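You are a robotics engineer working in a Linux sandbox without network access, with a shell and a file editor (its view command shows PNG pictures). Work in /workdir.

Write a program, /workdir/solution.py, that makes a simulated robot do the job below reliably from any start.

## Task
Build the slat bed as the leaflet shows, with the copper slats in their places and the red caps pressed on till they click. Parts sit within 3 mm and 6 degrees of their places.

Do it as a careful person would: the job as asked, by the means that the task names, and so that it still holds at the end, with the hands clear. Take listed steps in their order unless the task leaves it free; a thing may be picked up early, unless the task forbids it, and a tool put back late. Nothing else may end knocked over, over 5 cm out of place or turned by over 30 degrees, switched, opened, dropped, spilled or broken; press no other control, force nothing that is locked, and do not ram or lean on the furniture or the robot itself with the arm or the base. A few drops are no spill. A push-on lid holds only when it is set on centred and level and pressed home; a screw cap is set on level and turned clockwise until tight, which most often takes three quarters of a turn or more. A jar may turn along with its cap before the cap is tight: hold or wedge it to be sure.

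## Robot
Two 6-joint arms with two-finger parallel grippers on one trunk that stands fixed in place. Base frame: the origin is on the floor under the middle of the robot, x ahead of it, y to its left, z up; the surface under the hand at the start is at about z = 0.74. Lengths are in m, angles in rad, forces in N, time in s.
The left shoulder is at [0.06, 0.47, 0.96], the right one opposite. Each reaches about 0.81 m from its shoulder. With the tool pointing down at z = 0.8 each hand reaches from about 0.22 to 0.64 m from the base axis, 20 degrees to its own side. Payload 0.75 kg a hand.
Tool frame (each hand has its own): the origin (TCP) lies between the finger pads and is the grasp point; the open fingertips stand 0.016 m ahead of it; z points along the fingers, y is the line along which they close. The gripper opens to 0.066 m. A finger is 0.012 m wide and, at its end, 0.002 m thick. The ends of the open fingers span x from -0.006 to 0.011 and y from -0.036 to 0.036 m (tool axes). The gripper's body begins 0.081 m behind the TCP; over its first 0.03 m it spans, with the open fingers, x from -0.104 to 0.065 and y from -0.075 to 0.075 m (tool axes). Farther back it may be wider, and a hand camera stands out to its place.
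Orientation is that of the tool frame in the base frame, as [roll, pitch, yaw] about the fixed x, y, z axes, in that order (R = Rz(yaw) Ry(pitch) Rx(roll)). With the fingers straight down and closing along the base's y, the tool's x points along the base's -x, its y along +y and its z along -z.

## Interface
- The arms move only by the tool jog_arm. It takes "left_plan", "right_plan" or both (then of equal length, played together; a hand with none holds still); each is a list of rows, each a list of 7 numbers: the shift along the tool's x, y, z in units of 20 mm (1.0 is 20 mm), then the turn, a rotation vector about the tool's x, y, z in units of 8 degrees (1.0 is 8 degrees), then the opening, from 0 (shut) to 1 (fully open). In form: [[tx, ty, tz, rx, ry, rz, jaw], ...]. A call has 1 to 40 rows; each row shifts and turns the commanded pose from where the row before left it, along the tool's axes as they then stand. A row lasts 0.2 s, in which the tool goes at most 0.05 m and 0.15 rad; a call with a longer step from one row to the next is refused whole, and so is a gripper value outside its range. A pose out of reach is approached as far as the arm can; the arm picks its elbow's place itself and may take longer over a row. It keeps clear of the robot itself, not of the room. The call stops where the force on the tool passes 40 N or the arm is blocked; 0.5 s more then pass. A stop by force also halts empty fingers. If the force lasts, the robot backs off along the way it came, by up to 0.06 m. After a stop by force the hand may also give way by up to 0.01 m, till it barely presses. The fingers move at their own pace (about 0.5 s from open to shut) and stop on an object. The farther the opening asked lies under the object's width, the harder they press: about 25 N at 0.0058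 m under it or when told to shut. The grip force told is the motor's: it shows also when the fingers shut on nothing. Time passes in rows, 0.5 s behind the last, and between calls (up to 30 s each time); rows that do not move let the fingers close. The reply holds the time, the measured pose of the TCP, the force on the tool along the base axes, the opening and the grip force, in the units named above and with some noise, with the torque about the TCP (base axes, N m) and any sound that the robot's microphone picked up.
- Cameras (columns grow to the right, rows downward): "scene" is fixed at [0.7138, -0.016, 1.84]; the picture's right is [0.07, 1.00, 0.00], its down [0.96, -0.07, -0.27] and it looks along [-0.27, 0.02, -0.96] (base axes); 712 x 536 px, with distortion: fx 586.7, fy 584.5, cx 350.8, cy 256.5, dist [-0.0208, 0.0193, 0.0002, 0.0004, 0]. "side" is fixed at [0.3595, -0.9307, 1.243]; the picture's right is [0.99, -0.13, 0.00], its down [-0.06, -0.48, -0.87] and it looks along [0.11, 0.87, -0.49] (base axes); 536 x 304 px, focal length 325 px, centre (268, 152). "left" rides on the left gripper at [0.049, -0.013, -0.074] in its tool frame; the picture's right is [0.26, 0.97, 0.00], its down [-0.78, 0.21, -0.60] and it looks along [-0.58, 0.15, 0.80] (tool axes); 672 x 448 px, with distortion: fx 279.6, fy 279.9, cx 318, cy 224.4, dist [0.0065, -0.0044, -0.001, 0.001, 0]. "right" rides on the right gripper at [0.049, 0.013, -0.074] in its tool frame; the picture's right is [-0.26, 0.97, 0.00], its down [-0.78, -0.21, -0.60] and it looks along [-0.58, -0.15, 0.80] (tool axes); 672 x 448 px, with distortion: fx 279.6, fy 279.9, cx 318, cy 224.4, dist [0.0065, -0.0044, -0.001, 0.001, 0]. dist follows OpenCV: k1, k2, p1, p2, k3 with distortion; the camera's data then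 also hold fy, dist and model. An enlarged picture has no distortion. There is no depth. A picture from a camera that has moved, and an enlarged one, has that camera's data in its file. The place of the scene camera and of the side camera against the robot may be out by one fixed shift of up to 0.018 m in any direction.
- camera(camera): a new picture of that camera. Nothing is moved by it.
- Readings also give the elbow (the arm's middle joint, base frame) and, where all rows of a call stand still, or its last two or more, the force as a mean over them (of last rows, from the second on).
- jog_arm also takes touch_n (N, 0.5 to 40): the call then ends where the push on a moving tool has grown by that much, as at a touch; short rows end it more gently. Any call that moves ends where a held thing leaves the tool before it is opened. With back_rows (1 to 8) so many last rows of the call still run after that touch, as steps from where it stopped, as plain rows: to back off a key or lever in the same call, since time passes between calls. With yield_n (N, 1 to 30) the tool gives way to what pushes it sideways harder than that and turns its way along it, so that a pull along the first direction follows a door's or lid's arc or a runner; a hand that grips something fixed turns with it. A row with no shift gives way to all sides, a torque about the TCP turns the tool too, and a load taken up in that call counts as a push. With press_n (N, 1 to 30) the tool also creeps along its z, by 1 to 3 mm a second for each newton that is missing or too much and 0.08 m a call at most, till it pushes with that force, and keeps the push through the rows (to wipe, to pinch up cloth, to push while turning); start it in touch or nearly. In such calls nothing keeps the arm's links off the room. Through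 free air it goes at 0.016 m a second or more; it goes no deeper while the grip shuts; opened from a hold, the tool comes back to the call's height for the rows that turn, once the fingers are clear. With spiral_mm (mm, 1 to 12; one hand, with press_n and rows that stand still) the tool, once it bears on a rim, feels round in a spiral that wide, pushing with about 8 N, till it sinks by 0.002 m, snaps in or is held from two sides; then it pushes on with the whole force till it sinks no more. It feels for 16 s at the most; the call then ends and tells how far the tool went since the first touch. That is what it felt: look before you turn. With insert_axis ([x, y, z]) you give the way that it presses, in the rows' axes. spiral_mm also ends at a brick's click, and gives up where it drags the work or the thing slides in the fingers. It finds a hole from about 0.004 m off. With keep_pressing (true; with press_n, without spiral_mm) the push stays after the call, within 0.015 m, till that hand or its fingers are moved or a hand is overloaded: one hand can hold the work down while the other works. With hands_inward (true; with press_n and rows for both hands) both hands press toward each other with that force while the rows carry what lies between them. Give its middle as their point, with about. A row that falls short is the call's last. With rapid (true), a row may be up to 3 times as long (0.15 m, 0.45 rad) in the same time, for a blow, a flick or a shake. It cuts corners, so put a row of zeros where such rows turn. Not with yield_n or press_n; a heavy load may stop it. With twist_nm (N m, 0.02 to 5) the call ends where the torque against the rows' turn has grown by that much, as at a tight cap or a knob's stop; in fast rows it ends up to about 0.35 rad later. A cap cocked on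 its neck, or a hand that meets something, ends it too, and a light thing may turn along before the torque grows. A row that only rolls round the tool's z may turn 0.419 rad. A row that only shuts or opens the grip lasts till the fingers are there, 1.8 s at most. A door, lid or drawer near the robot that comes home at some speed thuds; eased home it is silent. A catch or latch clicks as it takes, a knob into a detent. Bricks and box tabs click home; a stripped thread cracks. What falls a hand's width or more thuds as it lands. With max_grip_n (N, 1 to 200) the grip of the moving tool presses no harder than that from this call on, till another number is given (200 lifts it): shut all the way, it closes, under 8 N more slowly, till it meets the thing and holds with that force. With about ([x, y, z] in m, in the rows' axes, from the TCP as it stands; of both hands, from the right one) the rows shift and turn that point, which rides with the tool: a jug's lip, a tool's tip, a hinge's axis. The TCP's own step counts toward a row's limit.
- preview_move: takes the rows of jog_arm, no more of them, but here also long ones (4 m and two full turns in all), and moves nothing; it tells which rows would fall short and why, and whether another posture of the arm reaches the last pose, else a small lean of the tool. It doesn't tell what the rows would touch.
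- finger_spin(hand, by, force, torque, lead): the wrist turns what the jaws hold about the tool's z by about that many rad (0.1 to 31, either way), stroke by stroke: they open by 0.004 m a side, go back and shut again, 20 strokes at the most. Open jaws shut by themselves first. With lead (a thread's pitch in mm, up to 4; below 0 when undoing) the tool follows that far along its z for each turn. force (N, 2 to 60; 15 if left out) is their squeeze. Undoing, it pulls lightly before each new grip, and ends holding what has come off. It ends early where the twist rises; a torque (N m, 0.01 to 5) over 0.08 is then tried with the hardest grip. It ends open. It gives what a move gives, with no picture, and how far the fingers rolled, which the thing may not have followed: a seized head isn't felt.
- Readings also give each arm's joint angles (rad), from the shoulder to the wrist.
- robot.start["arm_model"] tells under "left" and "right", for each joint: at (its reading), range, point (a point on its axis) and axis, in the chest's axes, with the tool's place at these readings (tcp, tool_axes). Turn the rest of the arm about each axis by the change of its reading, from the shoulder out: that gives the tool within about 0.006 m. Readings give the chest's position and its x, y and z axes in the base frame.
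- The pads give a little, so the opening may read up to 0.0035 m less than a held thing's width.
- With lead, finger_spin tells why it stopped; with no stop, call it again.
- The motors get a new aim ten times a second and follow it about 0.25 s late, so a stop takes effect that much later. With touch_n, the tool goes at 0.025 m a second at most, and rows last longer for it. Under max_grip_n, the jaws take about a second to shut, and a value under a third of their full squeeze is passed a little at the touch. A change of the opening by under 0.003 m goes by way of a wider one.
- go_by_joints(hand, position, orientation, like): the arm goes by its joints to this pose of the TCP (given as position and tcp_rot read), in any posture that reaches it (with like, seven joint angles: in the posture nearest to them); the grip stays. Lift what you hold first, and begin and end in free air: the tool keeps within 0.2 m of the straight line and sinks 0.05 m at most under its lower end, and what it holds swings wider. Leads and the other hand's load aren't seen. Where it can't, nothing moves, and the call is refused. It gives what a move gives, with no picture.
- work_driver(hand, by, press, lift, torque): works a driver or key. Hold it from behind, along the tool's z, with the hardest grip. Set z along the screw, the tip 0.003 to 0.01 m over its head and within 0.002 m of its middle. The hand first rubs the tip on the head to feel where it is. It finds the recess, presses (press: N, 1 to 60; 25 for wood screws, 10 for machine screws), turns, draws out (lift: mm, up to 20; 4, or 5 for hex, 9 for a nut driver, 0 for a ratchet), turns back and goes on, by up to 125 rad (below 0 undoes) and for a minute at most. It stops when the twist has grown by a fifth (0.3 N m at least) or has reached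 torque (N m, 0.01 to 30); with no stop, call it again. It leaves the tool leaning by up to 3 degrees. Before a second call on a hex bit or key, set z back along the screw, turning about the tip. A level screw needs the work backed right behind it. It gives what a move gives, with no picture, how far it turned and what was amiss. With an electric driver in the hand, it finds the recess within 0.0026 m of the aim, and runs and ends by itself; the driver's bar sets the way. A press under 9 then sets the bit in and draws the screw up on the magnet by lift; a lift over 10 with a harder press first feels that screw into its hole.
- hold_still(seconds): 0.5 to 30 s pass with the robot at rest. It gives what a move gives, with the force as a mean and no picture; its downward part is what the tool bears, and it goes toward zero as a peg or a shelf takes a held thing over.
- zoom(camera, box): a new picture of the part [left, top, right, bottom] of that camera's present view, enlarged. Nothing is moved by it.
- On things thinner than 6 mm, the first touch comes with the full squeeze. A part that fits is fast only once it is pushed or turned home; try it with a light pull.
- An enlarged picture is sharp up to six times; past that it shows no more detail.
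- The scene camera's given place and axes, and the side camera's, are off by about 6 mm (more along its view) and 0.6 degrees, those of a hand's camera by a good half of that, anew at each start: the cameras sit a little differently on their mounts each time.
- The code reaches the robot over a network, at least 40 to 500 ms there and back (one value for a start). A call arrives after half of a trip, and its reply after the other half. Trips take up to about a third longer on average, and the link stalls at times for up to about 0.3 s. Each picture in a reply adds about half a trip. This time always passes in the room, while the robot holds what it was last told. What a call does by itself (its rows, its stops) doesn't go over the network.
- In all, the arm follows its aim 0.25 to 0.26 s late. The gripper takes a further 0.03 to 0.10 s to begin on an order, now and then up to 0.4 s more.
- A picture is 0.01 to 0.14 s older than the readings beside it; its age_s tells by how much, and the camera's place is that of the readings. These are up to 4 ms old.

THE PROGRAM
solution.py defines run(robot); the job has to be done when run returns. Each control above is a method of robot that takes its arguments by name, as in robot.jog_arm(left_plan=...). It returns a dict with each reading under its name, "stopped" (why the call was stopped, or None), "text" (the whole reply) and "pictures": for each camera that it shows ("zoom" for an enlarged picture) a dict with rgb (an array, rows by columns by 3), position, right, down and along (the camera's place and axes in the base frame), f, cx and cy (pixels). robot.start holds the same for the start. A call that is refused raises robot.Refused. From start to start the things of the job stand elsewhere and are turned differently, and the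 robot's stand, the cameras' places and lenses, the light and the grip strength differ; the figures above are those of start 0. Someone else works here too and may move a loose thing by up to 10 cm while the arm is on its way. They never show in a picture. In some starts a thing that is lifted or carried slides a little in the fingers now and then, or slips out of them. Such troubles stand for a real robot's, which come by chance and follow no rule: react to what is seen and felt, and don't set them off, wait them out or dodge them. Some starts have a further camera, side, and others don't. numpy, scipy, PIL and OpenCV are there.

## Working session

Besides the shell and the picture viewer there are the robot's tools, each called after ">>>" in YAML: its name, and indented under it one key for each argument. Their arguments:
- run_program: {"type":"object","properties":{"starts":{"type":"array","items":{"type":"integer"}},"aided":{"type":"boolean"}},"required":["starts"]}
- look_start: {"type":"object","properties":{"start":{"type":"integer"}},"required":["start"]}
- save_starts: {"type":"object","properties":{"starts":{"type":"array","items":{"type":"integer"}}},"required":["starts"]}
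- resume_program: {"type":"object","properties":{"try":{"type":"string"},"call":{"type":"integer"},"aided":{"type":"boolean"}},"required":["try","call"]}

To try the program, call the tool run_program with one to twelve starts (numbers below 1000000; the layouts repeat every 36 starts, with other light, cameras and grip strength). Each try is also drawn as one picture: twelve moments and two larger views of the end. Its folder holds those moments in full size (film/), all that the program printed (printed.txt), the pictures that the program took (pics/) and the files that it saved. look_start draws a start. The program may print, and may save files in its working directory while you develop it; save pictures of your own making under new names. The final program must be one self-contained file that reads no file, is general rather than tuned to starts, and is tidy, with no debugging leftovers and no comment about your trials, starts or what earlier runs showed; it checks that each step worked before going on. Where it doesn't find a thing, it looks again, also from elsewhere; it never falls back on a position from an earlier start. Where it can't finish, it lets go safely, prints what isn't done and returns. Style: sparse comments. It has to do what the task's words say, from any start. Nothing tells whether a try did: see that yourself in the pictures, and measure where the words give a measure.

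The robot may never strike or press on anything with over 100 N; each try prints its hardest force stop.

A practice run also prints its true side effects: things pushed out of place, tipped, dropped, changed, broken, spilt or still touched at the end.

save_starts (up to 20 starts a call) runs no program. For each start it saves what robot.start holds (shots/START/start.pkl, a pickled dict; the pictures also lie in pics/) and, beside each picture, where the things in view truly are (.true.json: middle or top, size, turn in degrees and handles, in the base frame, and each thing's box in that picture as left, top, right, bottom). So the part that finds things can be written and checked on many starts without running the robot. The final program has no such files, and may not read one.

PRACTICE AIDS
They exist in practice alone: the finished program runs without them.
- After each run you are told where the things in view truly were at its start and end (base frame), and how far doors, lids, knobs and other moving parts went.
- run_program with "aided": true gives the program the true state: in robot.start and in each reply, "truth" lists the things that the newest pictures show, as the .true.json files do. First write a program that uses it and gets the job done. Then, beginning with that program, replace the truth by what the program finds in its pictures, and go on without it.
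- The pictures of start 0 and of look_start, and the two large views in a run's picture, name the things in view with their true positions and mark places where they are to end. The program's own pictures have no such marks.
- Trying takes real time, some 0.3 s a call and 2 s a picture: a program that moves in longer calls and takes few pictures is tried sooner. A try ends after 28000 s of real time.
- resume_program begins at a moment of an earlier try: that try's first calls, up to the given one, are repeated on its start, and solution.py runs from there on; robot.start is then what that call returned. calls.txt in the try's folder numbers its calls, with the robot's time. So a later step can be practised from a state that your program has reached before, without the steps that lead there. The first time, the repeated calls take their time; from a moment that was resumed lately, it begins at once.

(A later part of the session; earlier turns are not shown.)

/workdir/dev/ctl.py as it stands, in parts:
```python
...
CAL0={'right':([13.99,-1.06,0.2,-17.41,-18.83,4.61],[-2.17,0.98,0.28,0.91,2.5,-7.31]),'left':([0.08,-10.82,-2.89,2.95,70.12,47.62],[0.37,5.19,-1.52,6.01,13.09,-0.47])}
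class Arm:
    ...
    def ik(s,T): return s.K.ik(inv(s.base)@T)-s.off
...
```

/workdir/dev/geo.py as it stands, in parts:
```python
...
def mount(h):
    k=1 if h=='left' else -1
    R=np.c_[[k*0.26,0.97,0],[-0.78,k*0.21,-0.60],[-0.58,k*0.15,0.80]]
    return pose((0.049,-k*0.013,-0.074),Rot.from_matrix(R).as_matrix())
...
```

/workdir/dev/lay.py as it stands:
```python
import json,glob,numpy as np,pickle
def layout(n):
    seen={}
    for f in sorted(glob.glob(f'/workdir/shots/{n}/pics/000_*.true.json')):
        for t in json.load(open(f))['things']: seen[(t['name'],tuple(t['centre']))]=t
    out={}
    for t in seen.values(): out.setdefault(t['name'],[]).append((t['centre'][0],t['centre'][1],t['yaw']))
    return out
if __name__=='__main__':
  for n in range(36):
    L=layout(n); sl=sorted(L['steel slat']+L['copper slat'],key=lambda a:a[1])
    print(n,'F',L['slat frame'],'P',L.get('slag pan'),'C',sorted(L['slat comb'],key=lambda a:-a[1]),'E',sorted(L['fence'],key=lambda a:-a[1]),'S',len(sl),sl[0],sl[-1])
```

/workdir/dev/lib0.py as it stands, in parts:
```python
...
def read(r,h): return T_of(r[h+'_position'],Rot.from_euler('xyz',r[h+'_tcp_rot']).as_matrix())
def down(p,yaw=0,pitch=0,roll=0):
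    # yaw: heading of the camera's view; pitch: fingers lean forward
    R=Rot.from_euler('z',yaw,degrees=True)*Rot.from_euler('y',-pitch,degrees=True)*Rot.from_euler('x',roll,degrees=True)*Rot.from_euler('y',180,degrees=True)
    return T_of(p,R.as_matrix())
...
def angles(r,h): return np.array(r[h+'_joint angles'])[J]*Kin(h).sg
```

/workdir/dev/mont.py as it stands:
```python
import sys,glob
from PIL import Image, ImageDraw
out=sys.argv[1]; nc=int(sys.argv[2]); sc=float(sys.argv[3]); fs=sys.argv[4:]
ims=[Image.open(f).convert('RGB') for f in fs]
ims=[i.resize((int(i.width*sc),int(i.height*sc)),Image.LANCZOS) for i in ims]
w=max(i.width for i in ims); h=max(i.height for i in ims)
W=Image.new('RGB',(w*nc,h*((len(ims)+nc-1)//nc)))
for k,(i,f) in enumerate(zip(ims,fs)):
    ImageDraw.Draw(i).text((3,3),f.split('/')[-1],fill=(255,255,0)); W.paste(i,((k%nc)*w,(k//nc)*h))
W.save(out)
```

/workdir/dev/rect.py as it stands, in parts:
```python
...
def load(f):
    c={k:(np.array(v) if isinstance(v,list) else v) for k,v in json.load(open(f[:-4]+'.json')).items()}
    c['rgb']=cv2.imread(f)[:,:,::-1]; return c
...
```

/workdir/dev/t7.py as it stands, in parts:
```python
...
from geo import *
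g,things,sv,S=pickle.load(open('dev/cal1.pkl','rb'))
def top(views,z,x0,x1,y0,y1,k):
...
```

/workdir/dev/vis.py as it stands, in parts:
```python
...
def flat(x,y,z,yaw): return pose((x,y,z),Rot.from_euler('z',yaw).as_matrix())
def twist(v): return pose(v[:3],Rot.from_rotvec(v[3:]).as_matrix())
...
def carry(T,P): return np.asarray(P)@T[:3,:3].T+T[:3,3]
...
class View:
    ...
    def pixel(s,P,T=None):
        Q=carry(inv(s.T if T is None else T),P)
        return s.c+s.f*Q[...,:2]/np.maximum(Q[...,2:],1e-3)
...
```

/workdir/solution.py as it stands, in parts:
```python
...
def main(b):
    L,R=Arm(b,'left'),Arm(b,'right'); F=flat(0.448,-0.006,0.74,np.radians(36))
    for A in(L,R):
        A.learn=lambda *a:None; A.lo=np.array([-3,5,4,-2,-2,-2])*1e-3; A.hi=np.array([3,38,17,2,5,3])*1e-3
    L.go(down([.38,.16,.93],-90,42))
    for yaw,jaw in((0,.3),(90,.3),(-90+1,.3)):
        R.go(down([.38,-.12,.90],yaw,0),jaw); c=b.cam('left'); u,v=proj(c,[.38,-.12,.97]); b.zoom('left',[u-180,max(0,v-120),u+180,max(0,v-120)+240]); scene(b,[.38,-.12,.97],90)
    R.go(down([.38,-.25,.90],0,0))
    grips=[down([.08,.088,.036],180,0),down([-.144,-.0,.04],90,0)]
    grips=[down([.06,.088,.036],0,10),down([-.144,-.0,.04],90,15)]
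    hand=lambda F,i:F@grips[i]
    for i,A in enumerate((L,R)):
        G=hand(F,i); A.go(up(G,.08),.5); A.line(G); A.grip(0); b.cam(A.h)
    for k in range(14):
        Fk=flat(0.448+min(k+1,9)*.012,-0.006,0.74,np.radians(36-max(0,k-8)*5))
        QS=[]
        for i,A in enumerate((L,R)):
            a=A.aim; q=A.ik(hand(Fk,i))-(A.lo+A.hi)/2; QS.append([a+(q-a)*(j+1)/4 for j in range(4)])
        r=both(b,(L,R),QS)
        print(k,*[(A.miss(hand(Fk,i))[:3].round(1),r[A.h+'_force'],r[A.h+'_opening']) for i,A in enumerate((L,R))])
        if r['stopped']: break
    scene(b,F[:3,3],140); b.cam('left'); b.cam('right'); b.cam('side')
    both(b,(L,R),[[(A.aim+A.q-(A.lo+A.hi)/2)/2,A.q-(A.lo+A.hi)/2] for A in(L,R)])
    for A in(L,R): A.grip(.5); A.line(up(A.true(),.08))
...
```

View /workdir/start0/pics/000_scene.png

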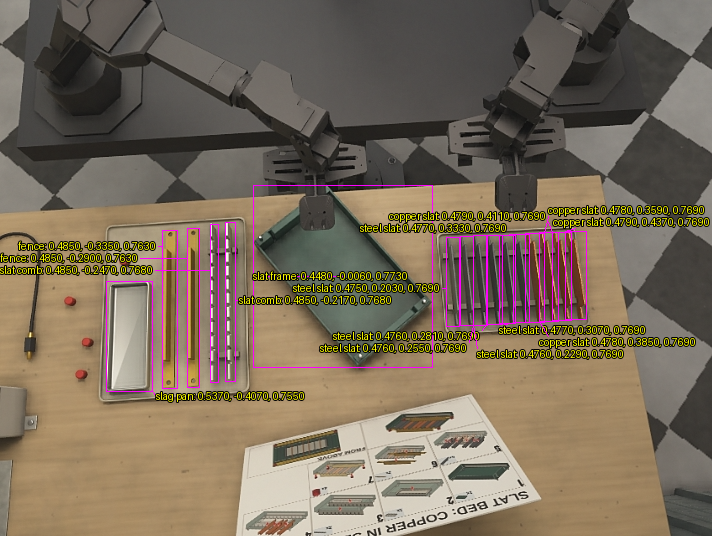

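```bash
cd /workdir/dev; python lay.py | cut -c1-260; cat t9.py; cat t8.py; cat rect.py; ls ../v
```

```text
0 F [(0.448, -0.006, -144.0)] P [(0.537, -0.407, 0.0)] C [(0.485, -0.217, 0.0), (0.485, -0.247, 0.0)] E [(0.485, -0.29, 0.0), (0.485, -0.335, 0.0)] S 10 (0.475, 0.203, -1.0) (0.479, 0.437, -1.0)
1 F [(0.596, -0.053, -87.0)] P [(0.637, -0.457, 0.0)] C [(0.585, -0.267, 0.0), (0.585, -0.297, 0.0)] E [(0.585, -0.34, 0.0), (0.585, -0.385, 0.0)] S 10 (0.558, 0.155, 3.0) (0.545, 0.388, 3.0)
2 F [(0.506, -0.059, 1.0)] P [(0.57, -0.441, 1.0)] C [(0.514, -0.253, 1.0), (0.514, -0.283, 1.0)] E [(0.515, -0.326, 1.0), (0.516, -0.371, 1.0)] S 10 (0.519, 0.143, 2.0) (0.511, 0.377, 2.0)
3 F [(0.482, -0.073, -174.0)] P [(0.538, -0.503, 1.0)] C [(0.484, -0.313, 1.0), (0.485, -0.343, 1.0)] E [(0.485, -0.386, 1.0), (0.486, -0.431, 1.0)] S 10 (0.508, 0.097, 3.0) (0.495, 0.331, 3.0)
4 F [(0.563, 0.027, 170.0)] P [(0.66, -0.342, 12.0)] C [(0.571, -0.166, 12.0), (0.577, -0.195, 12.0)] E [(0.585, -0.237, 12.0), (0.594, -0.281, 12.0)] S 10 (0.527, 0.265, -19.0) (0.602, 0.487, -19.0)
5 F [(0.512, 0.001, 85.0)] P [(0.487, -0.407, 0.0)] C [(0.435, -0.217, 0.0), (0.435, -0.247, 0.0)] E [(0.435, -0.29, 0.0), (0.435, -0.335, 0.0)] S 10 (0.463, 0.206, -2.0) (0.469, 0.44, -2.0)
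6 F [(0.547, 0.045, -142.0)] P [(0.637, -0.357, 0.0)] C [(0.585, -0.167, 0.0), (0.585, -0.197, 0.0)] E [(0.585, -0.24, 0.0), (0.585, -0.285, 0.0)] S 10 (0.589, 0.249, 0.0) (0.587, 0.483, 0.0)
7 F [(0.571, -0.015, 162.0)] P [(0.645, -0.4, 1.0)] C [(0.59, -0.211, 1.0), (0.591, -0.241, 1.0)] E [(0.591, -0.284, 1.0), (0.592, -0.329, 1.0)] S 10 (0.577, 0.209, 0.0) (0.578, 0.443, 0.0)
8 F [(0.573, 0.019, -10.0)] P [(0.606, -0.394, -1.0)] C [(0.558, -0.203, -1.0), (0.557, -0.233, -1.0)] E [(0.556, -0.276, -1.0), (0.556, -0.321, -1.0)] S 10 (0.539, 0.195, -8.0) (0.571, 0.426, -8.0)
9 F [(0.571, 0.027, -3.0)] P [(0.587, -0.407, 0.0)] C [(0.535, -0.217, 0.0), (0.535, -0.247, 0.0)] E [(0.535, -0.29, 0.0), (0.535, -0.335, 0.0)] S 10 (0.499, 0.204, -10.0) (0.539, 0.434, -10.0)
10 F [(0.498, -0.024, -13.0)] P [(0.537, -0.457, 0.0)] C [(0.485, -0.267, 0.0), (0.485, -0.297, 0.0)] E [(0.524, -0.198, -1.0), (0.481, -0.34, -175.0)] S 10 (0.429, 0.152, -6.0) (0.452, 0.385, -6.0)
11 F [(0.512, -0.102, -92.0)] P [(0.554, -0.517, -4.0)] C [(0.515, -0.324, -4.0), (0.513, -0.354, -4.0)] E [(0.51, -0.397, -4.0), (0.507, -0.441, -4.0)] S 10 (0.561, 0.11, 10.0) (0.52, 0.34, 10.0)
12 F [(0.558, -0.03, -171.0)] P [(0.628, -0.441, 2.0)] C [(0.571, -0.253, 2.0), (0.572, -0.283, 2.0)] E [(0.573, -0.326, 2.0), (0.574, -0.371, 2.0)] S 10 (0.62, 0.163, 2.0) (0.613, 0.397, 2.0)
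13 F [(0.466, 0.006, 177.0)] P [(0.537, -0.457, 0.0)] C [(0.485, -0.267, 0.0), (0.485, -0.297, 0.0)] E [(0.485, -0.34, 0.0), (0.485, -0.385, 0.0)] S 10 (0.471, 0.144, -1.0) (0.473, 0.377, -1.0)
14 F [(0.645, -0.111, -93.0)] P [(0.637, -0.512, 1.0)] C [(0.581, -0.323, 1.0), (0.582, -0.353, 1.0)] E [(0.583, -0.396, 1.0), (0.584, -0.441, 1.0)] S 10 (0.505, 0.102, -12.0) (0.553, 0.331, -12.0)
15 F [(0.504, -0.014, 175.0)] P [(0.537, -0.407, 0.0)] C [(0.485, -0.217, 0.0), (0.485, -0.247, 0.0)] E [(0.485, -0.29, 0.0), (0.485, -0.335, 0.0)] S 10 (0.538, 0.203, 4.0) (0.52, 0.436, 4.0)
16 F [(0.47, 0.06, 16.0)] P [(0.537, -0.357, 0.0)] C [(0.485, -0.167, 0.0), (0.485, -0.197, 0.0)] E [(0.485, -0.24, 0.0), (0.485, -0.285, 0.0)] S 10 (0.486, 0.248, 9.0) (0.451, 0.479, 9.0)
17 F [(0.489, 0.002, -90.0)] P [(0.487, -0.407, 0.0)] C [(0.435, -0.217, 0.0), (0.435, -0.247, 0.0)] E [(0.435, -0.29, 0.0), (0.435, -0.335, 0.0)] S 10 (0.399, 0.203, -5.0) (0.42, 0.436, -5.0)
18 F [(0.487, -0.104, -86.0)] P [(0.487, -0.507, 0.0)] C [(0.435, -0.317, 0.0), (0.435, -0.347, 0.0)] E [(0.435, -0.39, 0.0), (0.435, -0.435, 0.0)] S 10 (0.412, 0.106, -7.0) (0.442, 0.338, -7.0)
19 F [(0.552, -0.062, -7.0)] P [(0.61, -0.449, 1.0)] C [(0.555, -0.259, 1.0), (0.556, -0.289, 1.0)] E [(0.556, -0.332, 1.0), (0.557, -0.377, 1.0)] S 10 (0.494, 0.153, -1.0) (0.497, 0.386, -1.0)
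20 F [(0.514, 0.034, -89.0)] P [(0.537, -0.357, 0.0)] C [(0.485, -0.167, 0.0), (0.485, -0.197, 0.0)] E [(0.485, -0.24, 0.0), (0.485, -0.285, 0.0)] S 10 (0.52, 0.245, -8.0) (0.554, 0.476, -8.0)
21 F [(0.481, 0.002, -28.0)] P [(0.537, -0.407, 0.0)] C [(0.485, -0.217, 0.0), (0.485, -0.247, 0.0)] E [(0.485, -0.29, 0.0), (0.485, -0.335, 0.0)] S 10 (0.484, 0.203, 4.0) (0.469, 0.437, 4.0)
22 F [(0.541, -0.09, 167.0)] P [(0.601, -0.461, 1.0)] C [(0.546, -0.272, 1.0), (0.546, -0.302, 1.0)] E [(0.547, -0.345, 1.0), (0.548, -0.39, 1.0)] S 10 (0.483, 0.154, -14.0) (0.54, 0.381, -14.0)
23 F [(0.421, -0.092, 172.0)] P [(0.514, -0.504, 0.0)] C [(0.463, -0.314, 0.0), (0.463, -0.344, 0.0)] E [(0.463, -0.387, 0.0), (0.462, -0.432, 0.0)] S 10 (0.479, 0.108, 19.0) (0.404, 0.33, 19.0)
24 F [(0.503, -0.023, 21.0)] P [(0.603, -0.403, 2.0)] C [(0.544, -0.215, 2.0), (0.545, -0.245, 2.0)] E [(0.547, -0.288, 2.0), (0.548, -0.333, 2.0)] S 10 (0.626, 0.2, 14.0) (0.568, 0.426, 14.0)
25 F [(0.484, -0.092, 179.0)] P [(0.487, -0.557, 0.0)] C [(0.435, -0.367, 0.0), (0.435, -0.397, 0.0)] E [(0.435, -0.44, 0.0), (0.435, -0.485, 0.0)] S 10 (0.455, 0.047, -2.0) (0.463, 0.281, -2.0)
26 F [(0.451, -0.003, 179.0)] P [(0.521, -0.453, -1.0)] C [(0.473, -0.262, -1.0), (0.472, -0.292, -1.0)] E [(0.471, -0.335, -1.0), (0.47, -0.38, -1.0)] S 10 (0.486, 0.159, 13.0) (0.433, 0.387, 13.0)
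27 F [(0.538, -0.05, -88.0)] P [(0.565, -0.448, 0.0)] C [(0.511, -0.259, 0.0), (0.511, -0.289, 0.0)] E [(0.512, -0.332, 0.0), (0.512, -0.377, 0.0)] S 10 (0.494, 0.158, 3.0) (0.483, 0.392, 3.0)
28 F [(0.462, -0.153, -89.0)] P [(0.554, -0.544, 12.0)] C [(0.463, -0.369, 12.0), (0.47, -0.398, 12.0)] E [(0.478, -0.441, 12.0), (0.488, -0.485, 12.0)] S 10 (0.427, 0.05, 2.0) (0.418, 0.284, 2.0)
29 F [(0.551, -0.018, -1.0)] P [(0.536, -0.527, 178.0)] C [(0.557, -0.2, -3.0), (0.556, -0.23, -3.0)] E [(0.553, -0.272, -3.0), (0.55, -0.317, -3.0)] S 10 (0.559, 0.208, 7.0) (0.529, 0.44, 7.0)
30 F [(0.501, -0.105, -89.0)] P [(0.537, -0.507, 0.0)] C [(0.485, -0.317, 0.0), (0.485, -0.347, 0.0)] E [(0.485, -0.39, 0.0), (0.485, -0.435, 0.0)] S 10 (0.574, 0.11, 8.0) (0.541, 0.342, 8.0)
31 F [(0.522, -0.249, -89.0)] P [(0.386, -0.772, 178.0)] C [(0.485, -0.467, 0.0), (0.485, -0.497, 0.0)] E [(0.485, -0.54, 0.0), (0.485, -0.585, 0.0)] S 10 (0.475, -0.045, -2.0) (0.485, 0.188, -2.0)
32 F [(0.52, -0.147, -91.0)] P [(0.537, -0.557, 0.0)] C [(0.485, -0.367, 0.0), (0.485, -0.397, 0.0)] E [(0.485, -0.44, 0.0), (0.485, -0.485, 0.0)] S 10 (0.474, 0.056, 2.0) (0.465, 0.29, 2.0)
33 F [(0.518, -0.018, 15.0)] P [(0.542, -0.447, 0.0)] C [(0.492, -0.257, 0.0), (0.492, -0.287, 0.0)] E [(0.491, -0.375, 0.0), (0.572, -0.565, 10.0)] S 10 (0.509, 0.159, -8.0) (0.544, 0.391, -8.0)
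34 F [(0.613, -0.103, -90.0)] P [(0.649, -0.499, -2.0)] C [(0.604, -0.308, -2.0), (0.603, -0.338, -2.0)] E [(0.601, -0.381, -2.0), (0.6, -0.426, -2.0)] S 10 (0.593, 0.106, 0.0) (0.593, 0.34, 0.0)
35 F [(0.542, -0.11, -171.0)] P [(0.587, -0.557, 0.0)] C [(0.535, -0.367, 0.0), (0.535, -0.397, 0.0)] E [(0.535, -0.44, 0.0), (0.496, -0.676, -10.0)] S 10 (0.465, 0.05, 5.0) (0.446, 0.284, 5.0)
import sys,pickle; sys.path.insert(0,'/workdir/dev')
import numpy as np
from lay import layout
edges={k:round((v-.025)/.05)*.05+.025 for k,v in pickle.load(open('dev/edges.pkl','rb')).items()}
S=np.array([[.06,.47],[.06,-.47]]); RW=0.595
def margins(c,yaw,lean=40,a=.03):
    u=np.stack([np.cos(yaw),np.sin(yaw)],-1); v=np.stack([-u[...,1],u[...,0]],-1); b=.2*np.sin(np.radians(lean))
    def m(p,ax,l): return np.array([RW-np.minimum(*[np.linalg.norm(p+k*l*ax-s,axis=-1) for k in(1,-1)]) for s in S])
    sl=np.array([m(c+u*s,v,b+a) for s in(-.117,-.06,0,.06,.117)]); fe=np.array([m(c+v*s,u,b+a) for s in(-.076,.076)])
    ca=np.array([[RW+.2*np.sin(np.radians(38))-np.linalg.norm(c+u*x+v*y-s,axis=-1) for s in S] for x in(-.143,.143) for y in(-.076,.076)])
    return sl,fe,ca
def rect(x,y,yaw,x0,x1,y0,y1,n=12):
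    t=np.linspace(0,1,n); P=np.r_[np.c_[x0+(x1-x0)*t,t*0+y0],np.c_[x0+(x1-x0)*t,t*0+y1],np.c_[t*0+x0,y0+(y1-y0)*t],np.c_[t*0+x1,y0+(y1-y0)*t]]
    a=np.radians(yaw); return P@np.array([[np.cos(a),np.sin(a)],[-np.sin(a),np.cos(a)]])+(x,y)
for n in range(36):
    L=layout(n); x,y,yaw=L['slat frame'][0]; yaw=np.radians((yaw+60)%180-60); c1=max(L['slat comb'],key=lambda a:a[1]); s1=min(L['steel slat'],key=lambda a:a[1])
    O=np.r_[rect(*c1,-.17,.17,-.245,.03,40),rect(*s1,-.1,.1,-.023,.255,40)]
    D=np.array(np.meshgrid(np.arange(-.24,.03,.01),np.arange(-.1,.101,.01),np.radians(np.arange(-40,41,5)))).reshape(3,-1).T
    c=D[:,:2]+(x,y); a=D[:,2]+yaw; d=O[None]-c[:,None]; lx=d[...,0]*np.cos(a)[:,None]+d[...,1]*np.sin(a)[:,None]; ly=-d[...,0]*np.sin(a)[:,None]+d[...,1]*np.cos(a)[:,None]
    free=np.maximum(abs(lx)-.152,abs(ly)-.09).min(1)>.003
    over=edges[n]-(c[:,0]-.152*abs(np.cos(a))-.09*abs(np.sin(a))); sl,fe,ca=margins(c,a)
    cost=np.linalg.norm(D[:,:2],axis=1)+abs(D[:,2])*.17+np.maximum(0,over)*1
    s=f'{n:2d} e{edges[n]:.3f} y{np.degrees(yaw):4.0f}'
    for name,m in(('any',np.minimum.reduce([sl.max(1).min(0),fe.max(1).min(0),ca.max(1).min(0)])),('slatH',np.minimum.reduce([sl.max(1).min(0),fe[:,1].min(0),ca.max(1).min(0)])),('direct',np.minimum.reduce([sl[:,0].min(0),fe[:,1].min(0),ca.max(1).min(0)]))):
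        ok=free&(m>0)&(c[:,0]>edges[n]+.05)
        if ok.any(): i=np.argmin(np.where(ok,cost,9)); s+=f' | {name} {D[i,0]*1e3:4.0f} {D[i,1]*1e3:4.0f} {np.degrees(D[i,2]):3.0f} o{max(0,over[i])*1e3:3.0f}'
        else: s+=f' | {name} ---                '
    print(s)
import sys,pickle; sys.path.insert(0,'/workdir/dev')
from geo import *; from lay import layout
ims=[]; edges={}
for n in range(36):
    st=pickle.load(open(f'shots/{n}/start.pkl','rb')); v=View(st['pictures']['scene']); k=.004
    X,Y=np.meshgrid(np.arange(1.0,.1,-k),np.arange(.7,-1.0,-k),indexing='ij'); u=v.pixel(np.dstack([X,Y,X*0+.74])).astype('f4')
    im=cv2.remap(v.rgb,u[...,0],u[...,1],cv2.INTER_LINEAR); f=im.astype(float)+8
    warm=np.log(f[...,0]/f[...,2])[:,75:300]; d=np.median(warm[:-2]-warm[2:],axis=1); i=np.argmax(d[110:])+111; edges[n]=X[i,0]
    im[i,::6]=(255,0,0); cv2.putText(im,'%d %.3f %.3f'%(n,X[i,0],layout(n)['slat comb'][0][0]-X[i,0]),(2,220),0,.5,(255,255,0)); ims.append(im)
cv2.imwrite('v/a.png',np.vstack([np.hstack(ims[i:i+4]) for i in range(0,36,4)])[:,:,::-1]); pickle.dump(edges,open('dev/edges.pkl','wb'))
import sys,json,numpy as np,cv2
def load(f):
    c={k:(np.array(v) if isinstance(v,list) else v) for k,v in json.load(open(f[:-4]+'.json')).items()}
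    c['rgb']=cv2.imread(f)[:,:,::-1]; return c
def rect(c,o,ex,ey,xs,ys,res):
    X,Y=np.meshgrid(np.arange(*xs,res),np.arange(*ys,res)[::-1])
    P=o+X[...,None]*ex/1000+Y[...,None]*ey/1000-c['position']
    z=P@c['along']; u=c['cx']+c['f']*(P@c['right'])/z; v=c['cy']+c['f']*(P@c['down'])/z
    im=cv2.remap(c['rgb'],u.astype('f4')-.5,v.astype('f4')-.5,cv2.INTER_CUBIC)
    im=np.clip(255*(im/255.)**0.7,0,255).astype('u1')
    for x in range(int(np.ceil(xs[0]/10))*10,int(xs[1]),10):
        p=int((x-xs[0])/res); cv2.line(im,(p,0),(p,8),(255,255,0)); cv2.putText(im,str(x),(p+2,18),0,0.35,(255,255,0))
    for y in range(int(np.ceil(ys[0]/10))*10,int(ys[1]),10):
        p=int((ys[1]-y)/res); cv2.line(im,(0,p),(8,p),(255,255,0)); cv2.putText(im,str(y),(10,p+3),0,0.35,(255,255,0))
    return im
if __name__=='__main__':
    a=np.radians(-93); ex=np.array([np.cos(a),np.sin(a),0]); ey=np.array([-np.sin(a),np.cos(a),0])
    R='runs/003_start14/pics/'
    A=rect(load(R+'007_zoom.png'),np.array([0.645,-0.111,0.788]),ex,ey,(115,170),(-100,100),0.2)
    B=rect(load(R+'006_zoom.png'),np.array([0.645,-0.111,0.788]),ex,ey,(-170,-115),(-100,100),0.2)
    a=np.radians(1); ex=np.array([np.cos(a),np.sin(a),0]); ey=np.array([-np.sin(a),np.cos(a),0])
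    C=rect(load(R+'009_zoom.png'),np.array([0.583,-0.396,0.749]),-ey,ex,(-20,60),(-30,170),0.2)
    D=rect(load(R+'010_zoom.png'),np.array([0.583,-0.396,0.749]),-ey,ex,(-20,60),(-170,30),0.2)
    cv2.imwrite('v/a.png',np.hstack([B,A,C,D])[:,:,::-1])
a.png
all0.png
all1.png
all2.png
b.png
```

```bash
cd /workdir; python - <<'E'
s=open('solution.py').read()
s=s.replace("grips=[down([.06,.088,.036],0,10),down([-.144,-.0,.04],90,15)]","grips=[down([-.0,.088,.036],0,15),down([-.144,-.0,.04],90,15)]")
s=s.replace("Fk=flat(0.448+min(k+1,9)*.012,-0.006,0.74,np.radians(36-max(0,k-8)*5))","Fk=flat(0.448+min(k+1,7)*.012,-0.006,0.74,np.radians(36-max(0,k-6)*5.5))")
open('solution.py','w').write(s)
E
cd dev; python - <<'E'
from ctl import *
grips=[down([-.0,.088,.036],0,15),down([-.144,-.0,.04],90,15)]
for k in (-1,6,13):
    Fk=flat(0.448+min(k+1,7)*.012,-0.006,0.74,np.radians(36-max(0,k-6)*5.5))
    for h,g in zip(('left','right'),grips): print(k,h,(Fk@g)[:3,3].round(3),Kin(h).ik(Fk@g))
E
```

```text
-1 left [0.396 0.065 0.776] [-0.97592862  0.84242596  1.23787639  0.29625197  1.08877642 -1.74599053]
-1 right [ 0.332 -0.091  0.78 ] [ 0.84111239  0.6286236   1.64848229  0.34708687  0.83860758 -1.587994  ]
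6 left [0.48  0.065 0.776] [-0.85500492  1.05136586  0.81812373  0.27423127  1.25996089 -1.56608543]
6 right [ 0.416 -0.091  0.78 ] [ 0.71867919  0.79410882  1.31914141  0.30624692  1.02552367 -1.63981399]
13 left [0.536 0.082 0.776] [-0.73806214  1.03407405  0.85290271  0.19108687  1.05943301 -0.77182282]
13 right [0.388 0.    0.78 ] [ 0.90935089  0.85222741  1.20308187  0.19564772  0.8807158  -0.72703854]
```

>>> run_program:
  starts: [0]

```text
start 0: the program ran to its end; ended at 67 s after 47 calls; force stops 0; side effects: none; picture: runs/013_start0/film.png
truly, at the start (base frame, m): slat frame middle [0.448, -0.006, 0.773], turned -144.0 degrees; slag pan middle [0.537, -0.407, 0.755], turned 0.0 degrees; slat comb middle [0.485, -0.217, 0.768], turned 0.0 degrees; slat comb middle [0.485, -0.247, 0.768], turned 0.0 degrees; steel slat middle [0.477, 0.333, 0.769], turned -1.0 degrees; steel slat middle [0.477, 0.307, 0.769], turned -1.0 degrees; copper slat middle [0.479, 0.437, 0.769], turned -1.0 degrees; steel slat middle [0.476, 0.281, 0.769], turned -1.0 degrees; copper slat middle [0.479, 0.411, 0.769], turned -1.0 degrees; copper slat middle [0.478, 0.385, 0.769], turned -1.0 degrees; steel slat middle [0.476, 0.255, 0.769], turned -1.0 degrees; copper slat middle [0.478, 0.359, 0.769], turned -1.0 degrees; steel slat middle [0.476, 0.229, 0.769], turned -1.0 degrees; steel slat middle [0.475, 0.203, 0.769], turned -1.0 degrees; fence middle [0.485, -0.29, 0.763], turned 0.0 degrees; fence middle [0.485, -0.335, 0.763], turned 0.0 degrees
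truly, at the end (base frame, m): slat frame middle [0.549, 0.005, 0.773], turned -167.0 degrees; slag pan middle [0.537, -0.407, 0.755], turned 0.0 degrees; slat comb middle [0.485, -0.217, 0.768], turned 0.0 degrees; slat comb middle [0.485, -0.247, 0.768], turned 0.0 degrees; steel slat middle [0.477, 0.333, 0.769], turned -1.0 degrees; steel slat middle [0.477, 0.307, 0.769], turned -1.0 degrees; copper slat middle [0.479, 0.437, 0.769], turned -1.0 degrees; steel slat middle [0.476, 0.281, 0.769], turned -1.0 degrees; copper slat middle [0.479, 0.411, 0.769], turned -1.0 degrees; copper slat middle [0.478, 0.385, 0.769], turned -1.0 degrees; steel slat middle [0.476, 0.255, 0.769], turned -1.0 degrees; copper slat middle [0.478, 0.359, 0.769], turned -1.0 degrees; steel slat middle [0.476, 0.229, 0.769], turned -1.0 degrees; steel slat middle [0.475, 0.203, 0.769], turned -1.0 degrees; fence middle [0.485, -0.29, 0.763], turned 0.0 degrees; fence middle [0.485, -0.335, 0.763], turned 0.0 degrees
  line miss [-0.05 -1.33  0.61 -0.33 -0.1  -0.09] e [-4.  3.  5. -3. -0.  3.] F [1.3, -2.3, 2.4] 0.0331 0.1
  grip 0.0039 24.9 [-3.2, 3.4, 5.7] [-0.08, 0.03, 0.02]
  line miss [ 0.84  1.11  0.48  0.1  -0.31  0.46] e [ 4.  6. -0. -5.  5. -2.] F [0.5, 0.0, 4.0] 0.0331 0.0
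  grip 0.016 25.4 [-1.2, -2.0, 7.8] [-0.2, -0.08, 0.12]
0 (array([-12.6,  -0.4,   0.1]), [-14.2, 16.0, 5.2], 0.0039) (array([-12.2,   0.7,   0.2]), [-16.3, -15.5, 2.6], 0.0161)
1 (array([-15.4,  -0.6,   0.7]), [-14.9, 19.2, 1.1], 0.0038) (array([-17.2,   1.2,  -0.1]), [-18.9, -16.8, 6.5], 0.0164)
2 (array([-14.7,  -0.8,   0.1]), [-20.8, 21.7, 9.5], 0.0038) (array([-17.6,   1.4,  -0.5]), [-19.4, -17.8, 11.4], 0.0164)
3 (array([-12.7,  -0.8,  -0.6]), [-17.8, 18.5, 4.4], 0.0038) (array([-16.6,   1.6,  -0.2]), [-19.9, -15.8, 5.3], 0.0164)
4 (array([-12.2,  -0.2,  -1. ]), [-15.6, 18.1, 1.8], 0.0038) (array([-17. ,   2.2,  -0.6]), [-17.3, -15.0, 2.7], 0.0164)
5 (array([-10.6,  -0.5,  -0.6]), [-17.8, 18.0, 2.9], 0.0038) (array([-16.3,   2.9,  -0.5]), [-20.7, -15.8, 6.3], 0.0165)
6 (array([-9.6, -0.4, -0.5]), [-17.2, 18.0, 2.2], 0.0038) (array([-15.5,   2.5,  -1.5]), [-19.4, -14.7, 4.7], 0.0164)
7 (array([-15.5,  -5.2,  -0.7]), [-7.2, -0.3, 9.3], 0.0044) (array([-6.7, -8.7, -1.4]), [-10.7, -14.8, 14.6], 0.0164)
8 (array([-14.6,  -6.7,  -2.5]), [-8.4, 1.7, 6.5], 0.0051) (array([  2.1, -16. ,  -3.7]), [-12.4, -17.5, 6.3], 0.017)
9 (array([-12.4,  -6.2,  -3.1]), [-0.7, -6.2, 4.7], 0.0061) (array([  9.6, -21.4,  -4.6]), [-6.4, -16.8, 2.9], 0.0182)
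10 (array([-11.5,  -4. ,  -3.3]), [-3.4, 2.4, -8.2], 0.0064) (array([ 14.6, -25.5,  -4.5]), [-10.7, -20.1, 1.6], 0.0193)
11 (array([-9.2, -0.2, -3.6]), [-7.6, 5.4, 1.3], 0.0069) (array([ 16.9, -25.8,  -4.4]), [-6.4, -19.1, 4.0], 0.0193)
12 (array([-6.6,  5.4, -4. ]), [-14.6, 11.7, 1.7], 0.007) (array([ 18. , -23.1,  -4.2]), [-4.6, -16.5, -0.1], 0.0198)
13 (array([-3.8,  8.8, -3.1]), [-17.8, 15.0, 4.0], 0.0069) (array([ 18.5, -21.9,  -3.7]), [-3.7, -16.1, -0.1], 0.0199)
  grip 0.0333 0.0 [-6.5, 5.7, -0.6] [-0.2, -0.1, -0.04]
  line miss [-0.17 -1.27  0.62 -0.21 -0.04  0.27] e [ 2. 39. 13.  1. -1. -8.] F [1.4, -1.1, -4.9] 0.0333 0.1
  grip 0.0334 0.1 [2.0, 2.9, -1.2] [-0.05, 0.08, 0.08]
  line miss [ 2.09  1.13 -1.37  0.11 -0.36  0.02] e [-0. 44. 11. -1. -7. -3.] F [0.7, 1.2, -4.9] 0.0334 0.1
```

View /workdir/runs/013_start0/film.png

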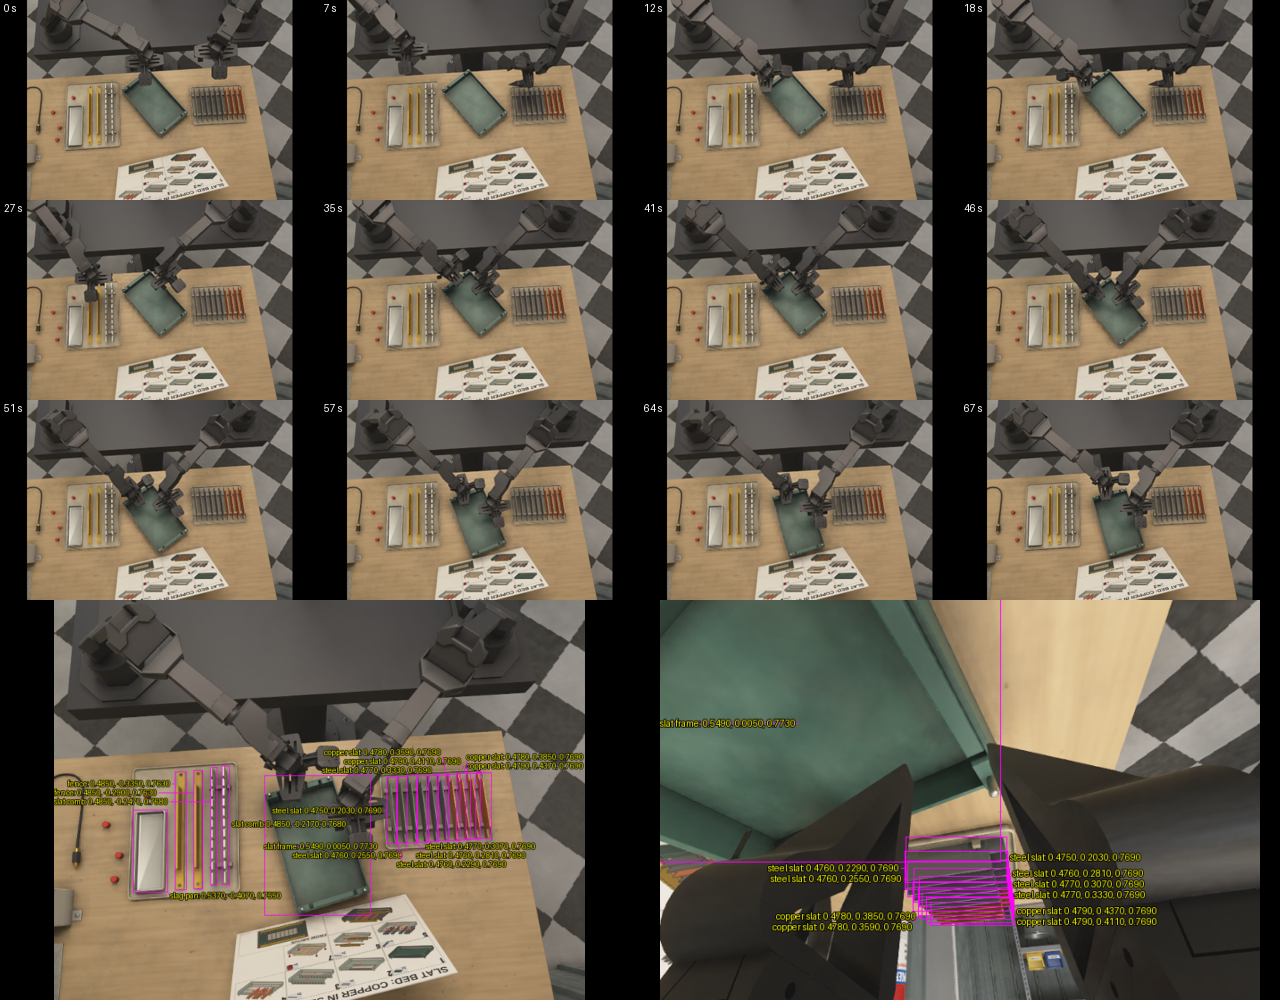

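```bash
cd /workdir; ls runs/013_start0/pics/*.png; python dev/mont.py v/a.png 3 0.9 $(ls runs/013_start0/pics/*.png | sed -n '5,13p')
```

```text
runs/013_start0/pics/000_left.png
runs/013_start0/pics/000_right.png
runs/013_start0/pics/000_scene.png
runs/013_start0/pics/000_side.png
runs/013_start0/pics/006_left.png
runs/013_start0/pics/007_zoom.png
runs/013_start0/pics/008_zoom.png
runs/013_start0/pics/011_left.png
runs/013_start0/pics/012_zoom.png
runs/013_start0/pics/013_zoom.png
runs/013_start0/pics/016_left.png
runs/013_start0/pics/017_zoom.png
runs/013_start0/pics/018_zoom.png
runs/013_start0/pics/024_left.png
runs/013_start0/pics/029_right.png
runs/013_start0/pics/048_zoom.png
runs/013_start0/pics/049_left.png
runs/013_start0/pics/050_right.png
runs/013_start0/pics/051_side.png
```

View /workdir/v/a.png

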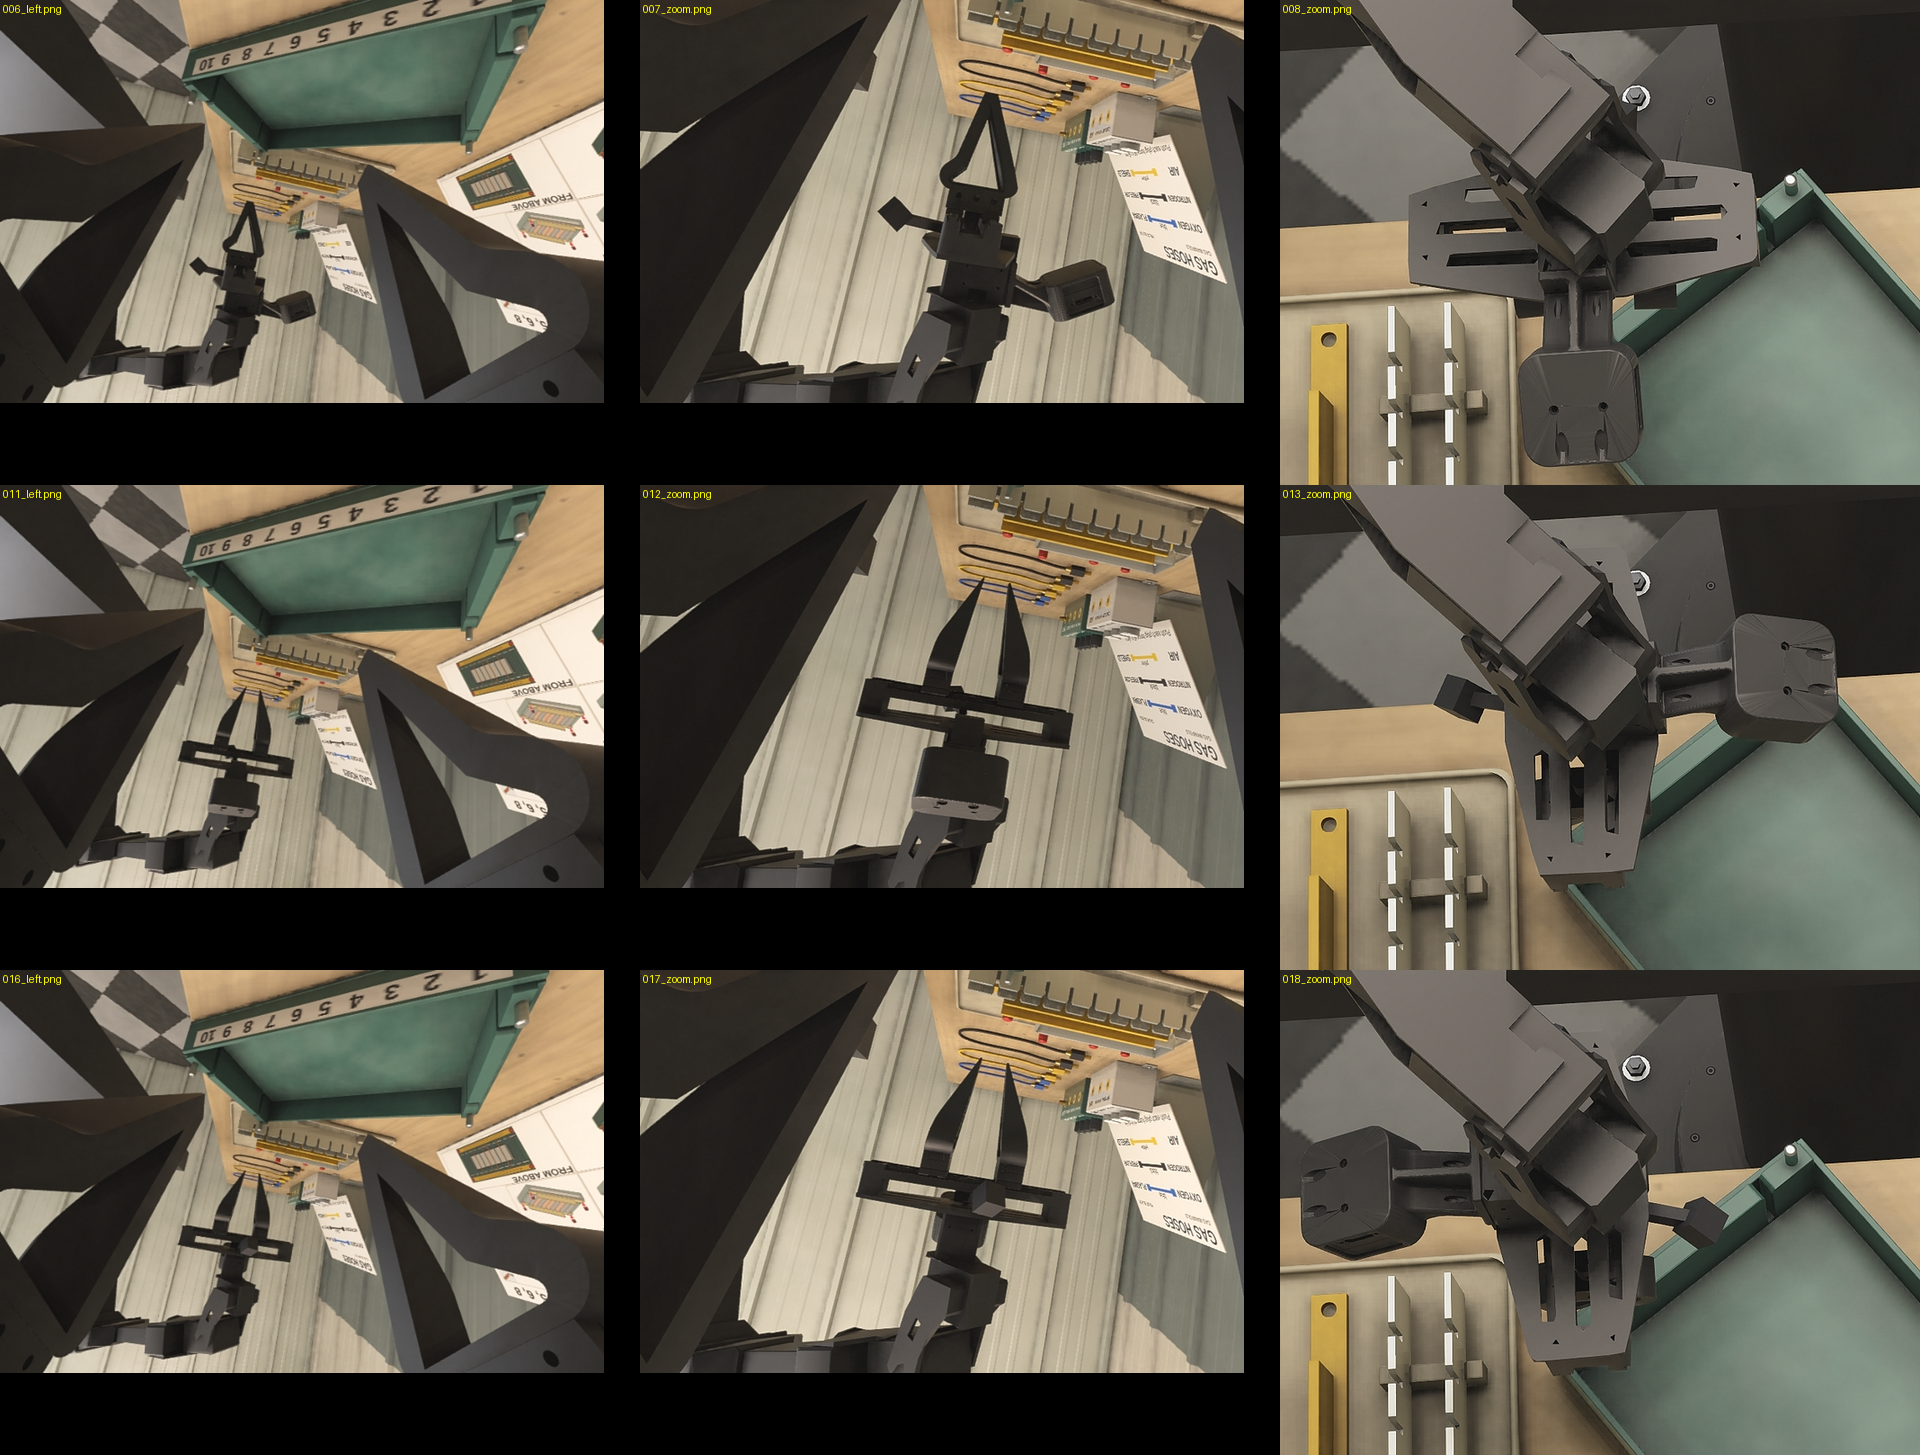

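```bash
cd /workdir; cat > dev/t10.py <<'E'
import sys,pickle; sys.path.insert(0,'/workdir/dev')
from ctl import *; from vis import *; from geo import mount
import cv2
st,log=pickle.load(open('runs/013_start0/log.pkl','rb'))
cal=pickle.load(open('dev/cal1.pkl','rb')); print(type(cal))
ims=[]
def true(h,r): return twist(np.array(CAL0[h][1])*1e-3)@Kin(h).fk(angles(r,h)+np.array(CAL0[h][0])*1e-3)
for e in log:
    if e['name']=='zoom' and e['args']['camera']=='left':
        v=View(e['reply']['pictures']['zoom']); C=true('left',e['last'])@mount('left'); T=true('right',e['last'])
        k=len(ims); A,Z=np.meshgrid(np.arange(-130,130,.4),np.arange(-230,40,.4))
        P=np.dstack([A,A*0,Z]) if k==0 else np.dstack([A*0,A,Z])
        u=v.pixel(carry(T,P*1e-3),C).astype('f4'); im=cv2.remap(v.rgb,u[...,0],u[...,1],cv2.INTER_CUBIC); im=(255*(im/255.)**.5).astype('u1')
        for a in range(-120,130,20): x=int((a+130)/.4); im[::4,x]=(255,0,0); cv2.putText(im,str(a),(x,10),0,.35,(0,0,255))
        for z in range(-220,40,20): y=int((z+230)/.4); im[y,::4]=(255,0,0); cv2.putText(im,str(z),(0,y),0,.35,(0,0,255))
        ims.append(im)
cv2.imwrite('v/a.png',np.hstack(ims)[:,:,::-1])
E
python dev/t10.py
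```

```text
<class 'tuple'>
```

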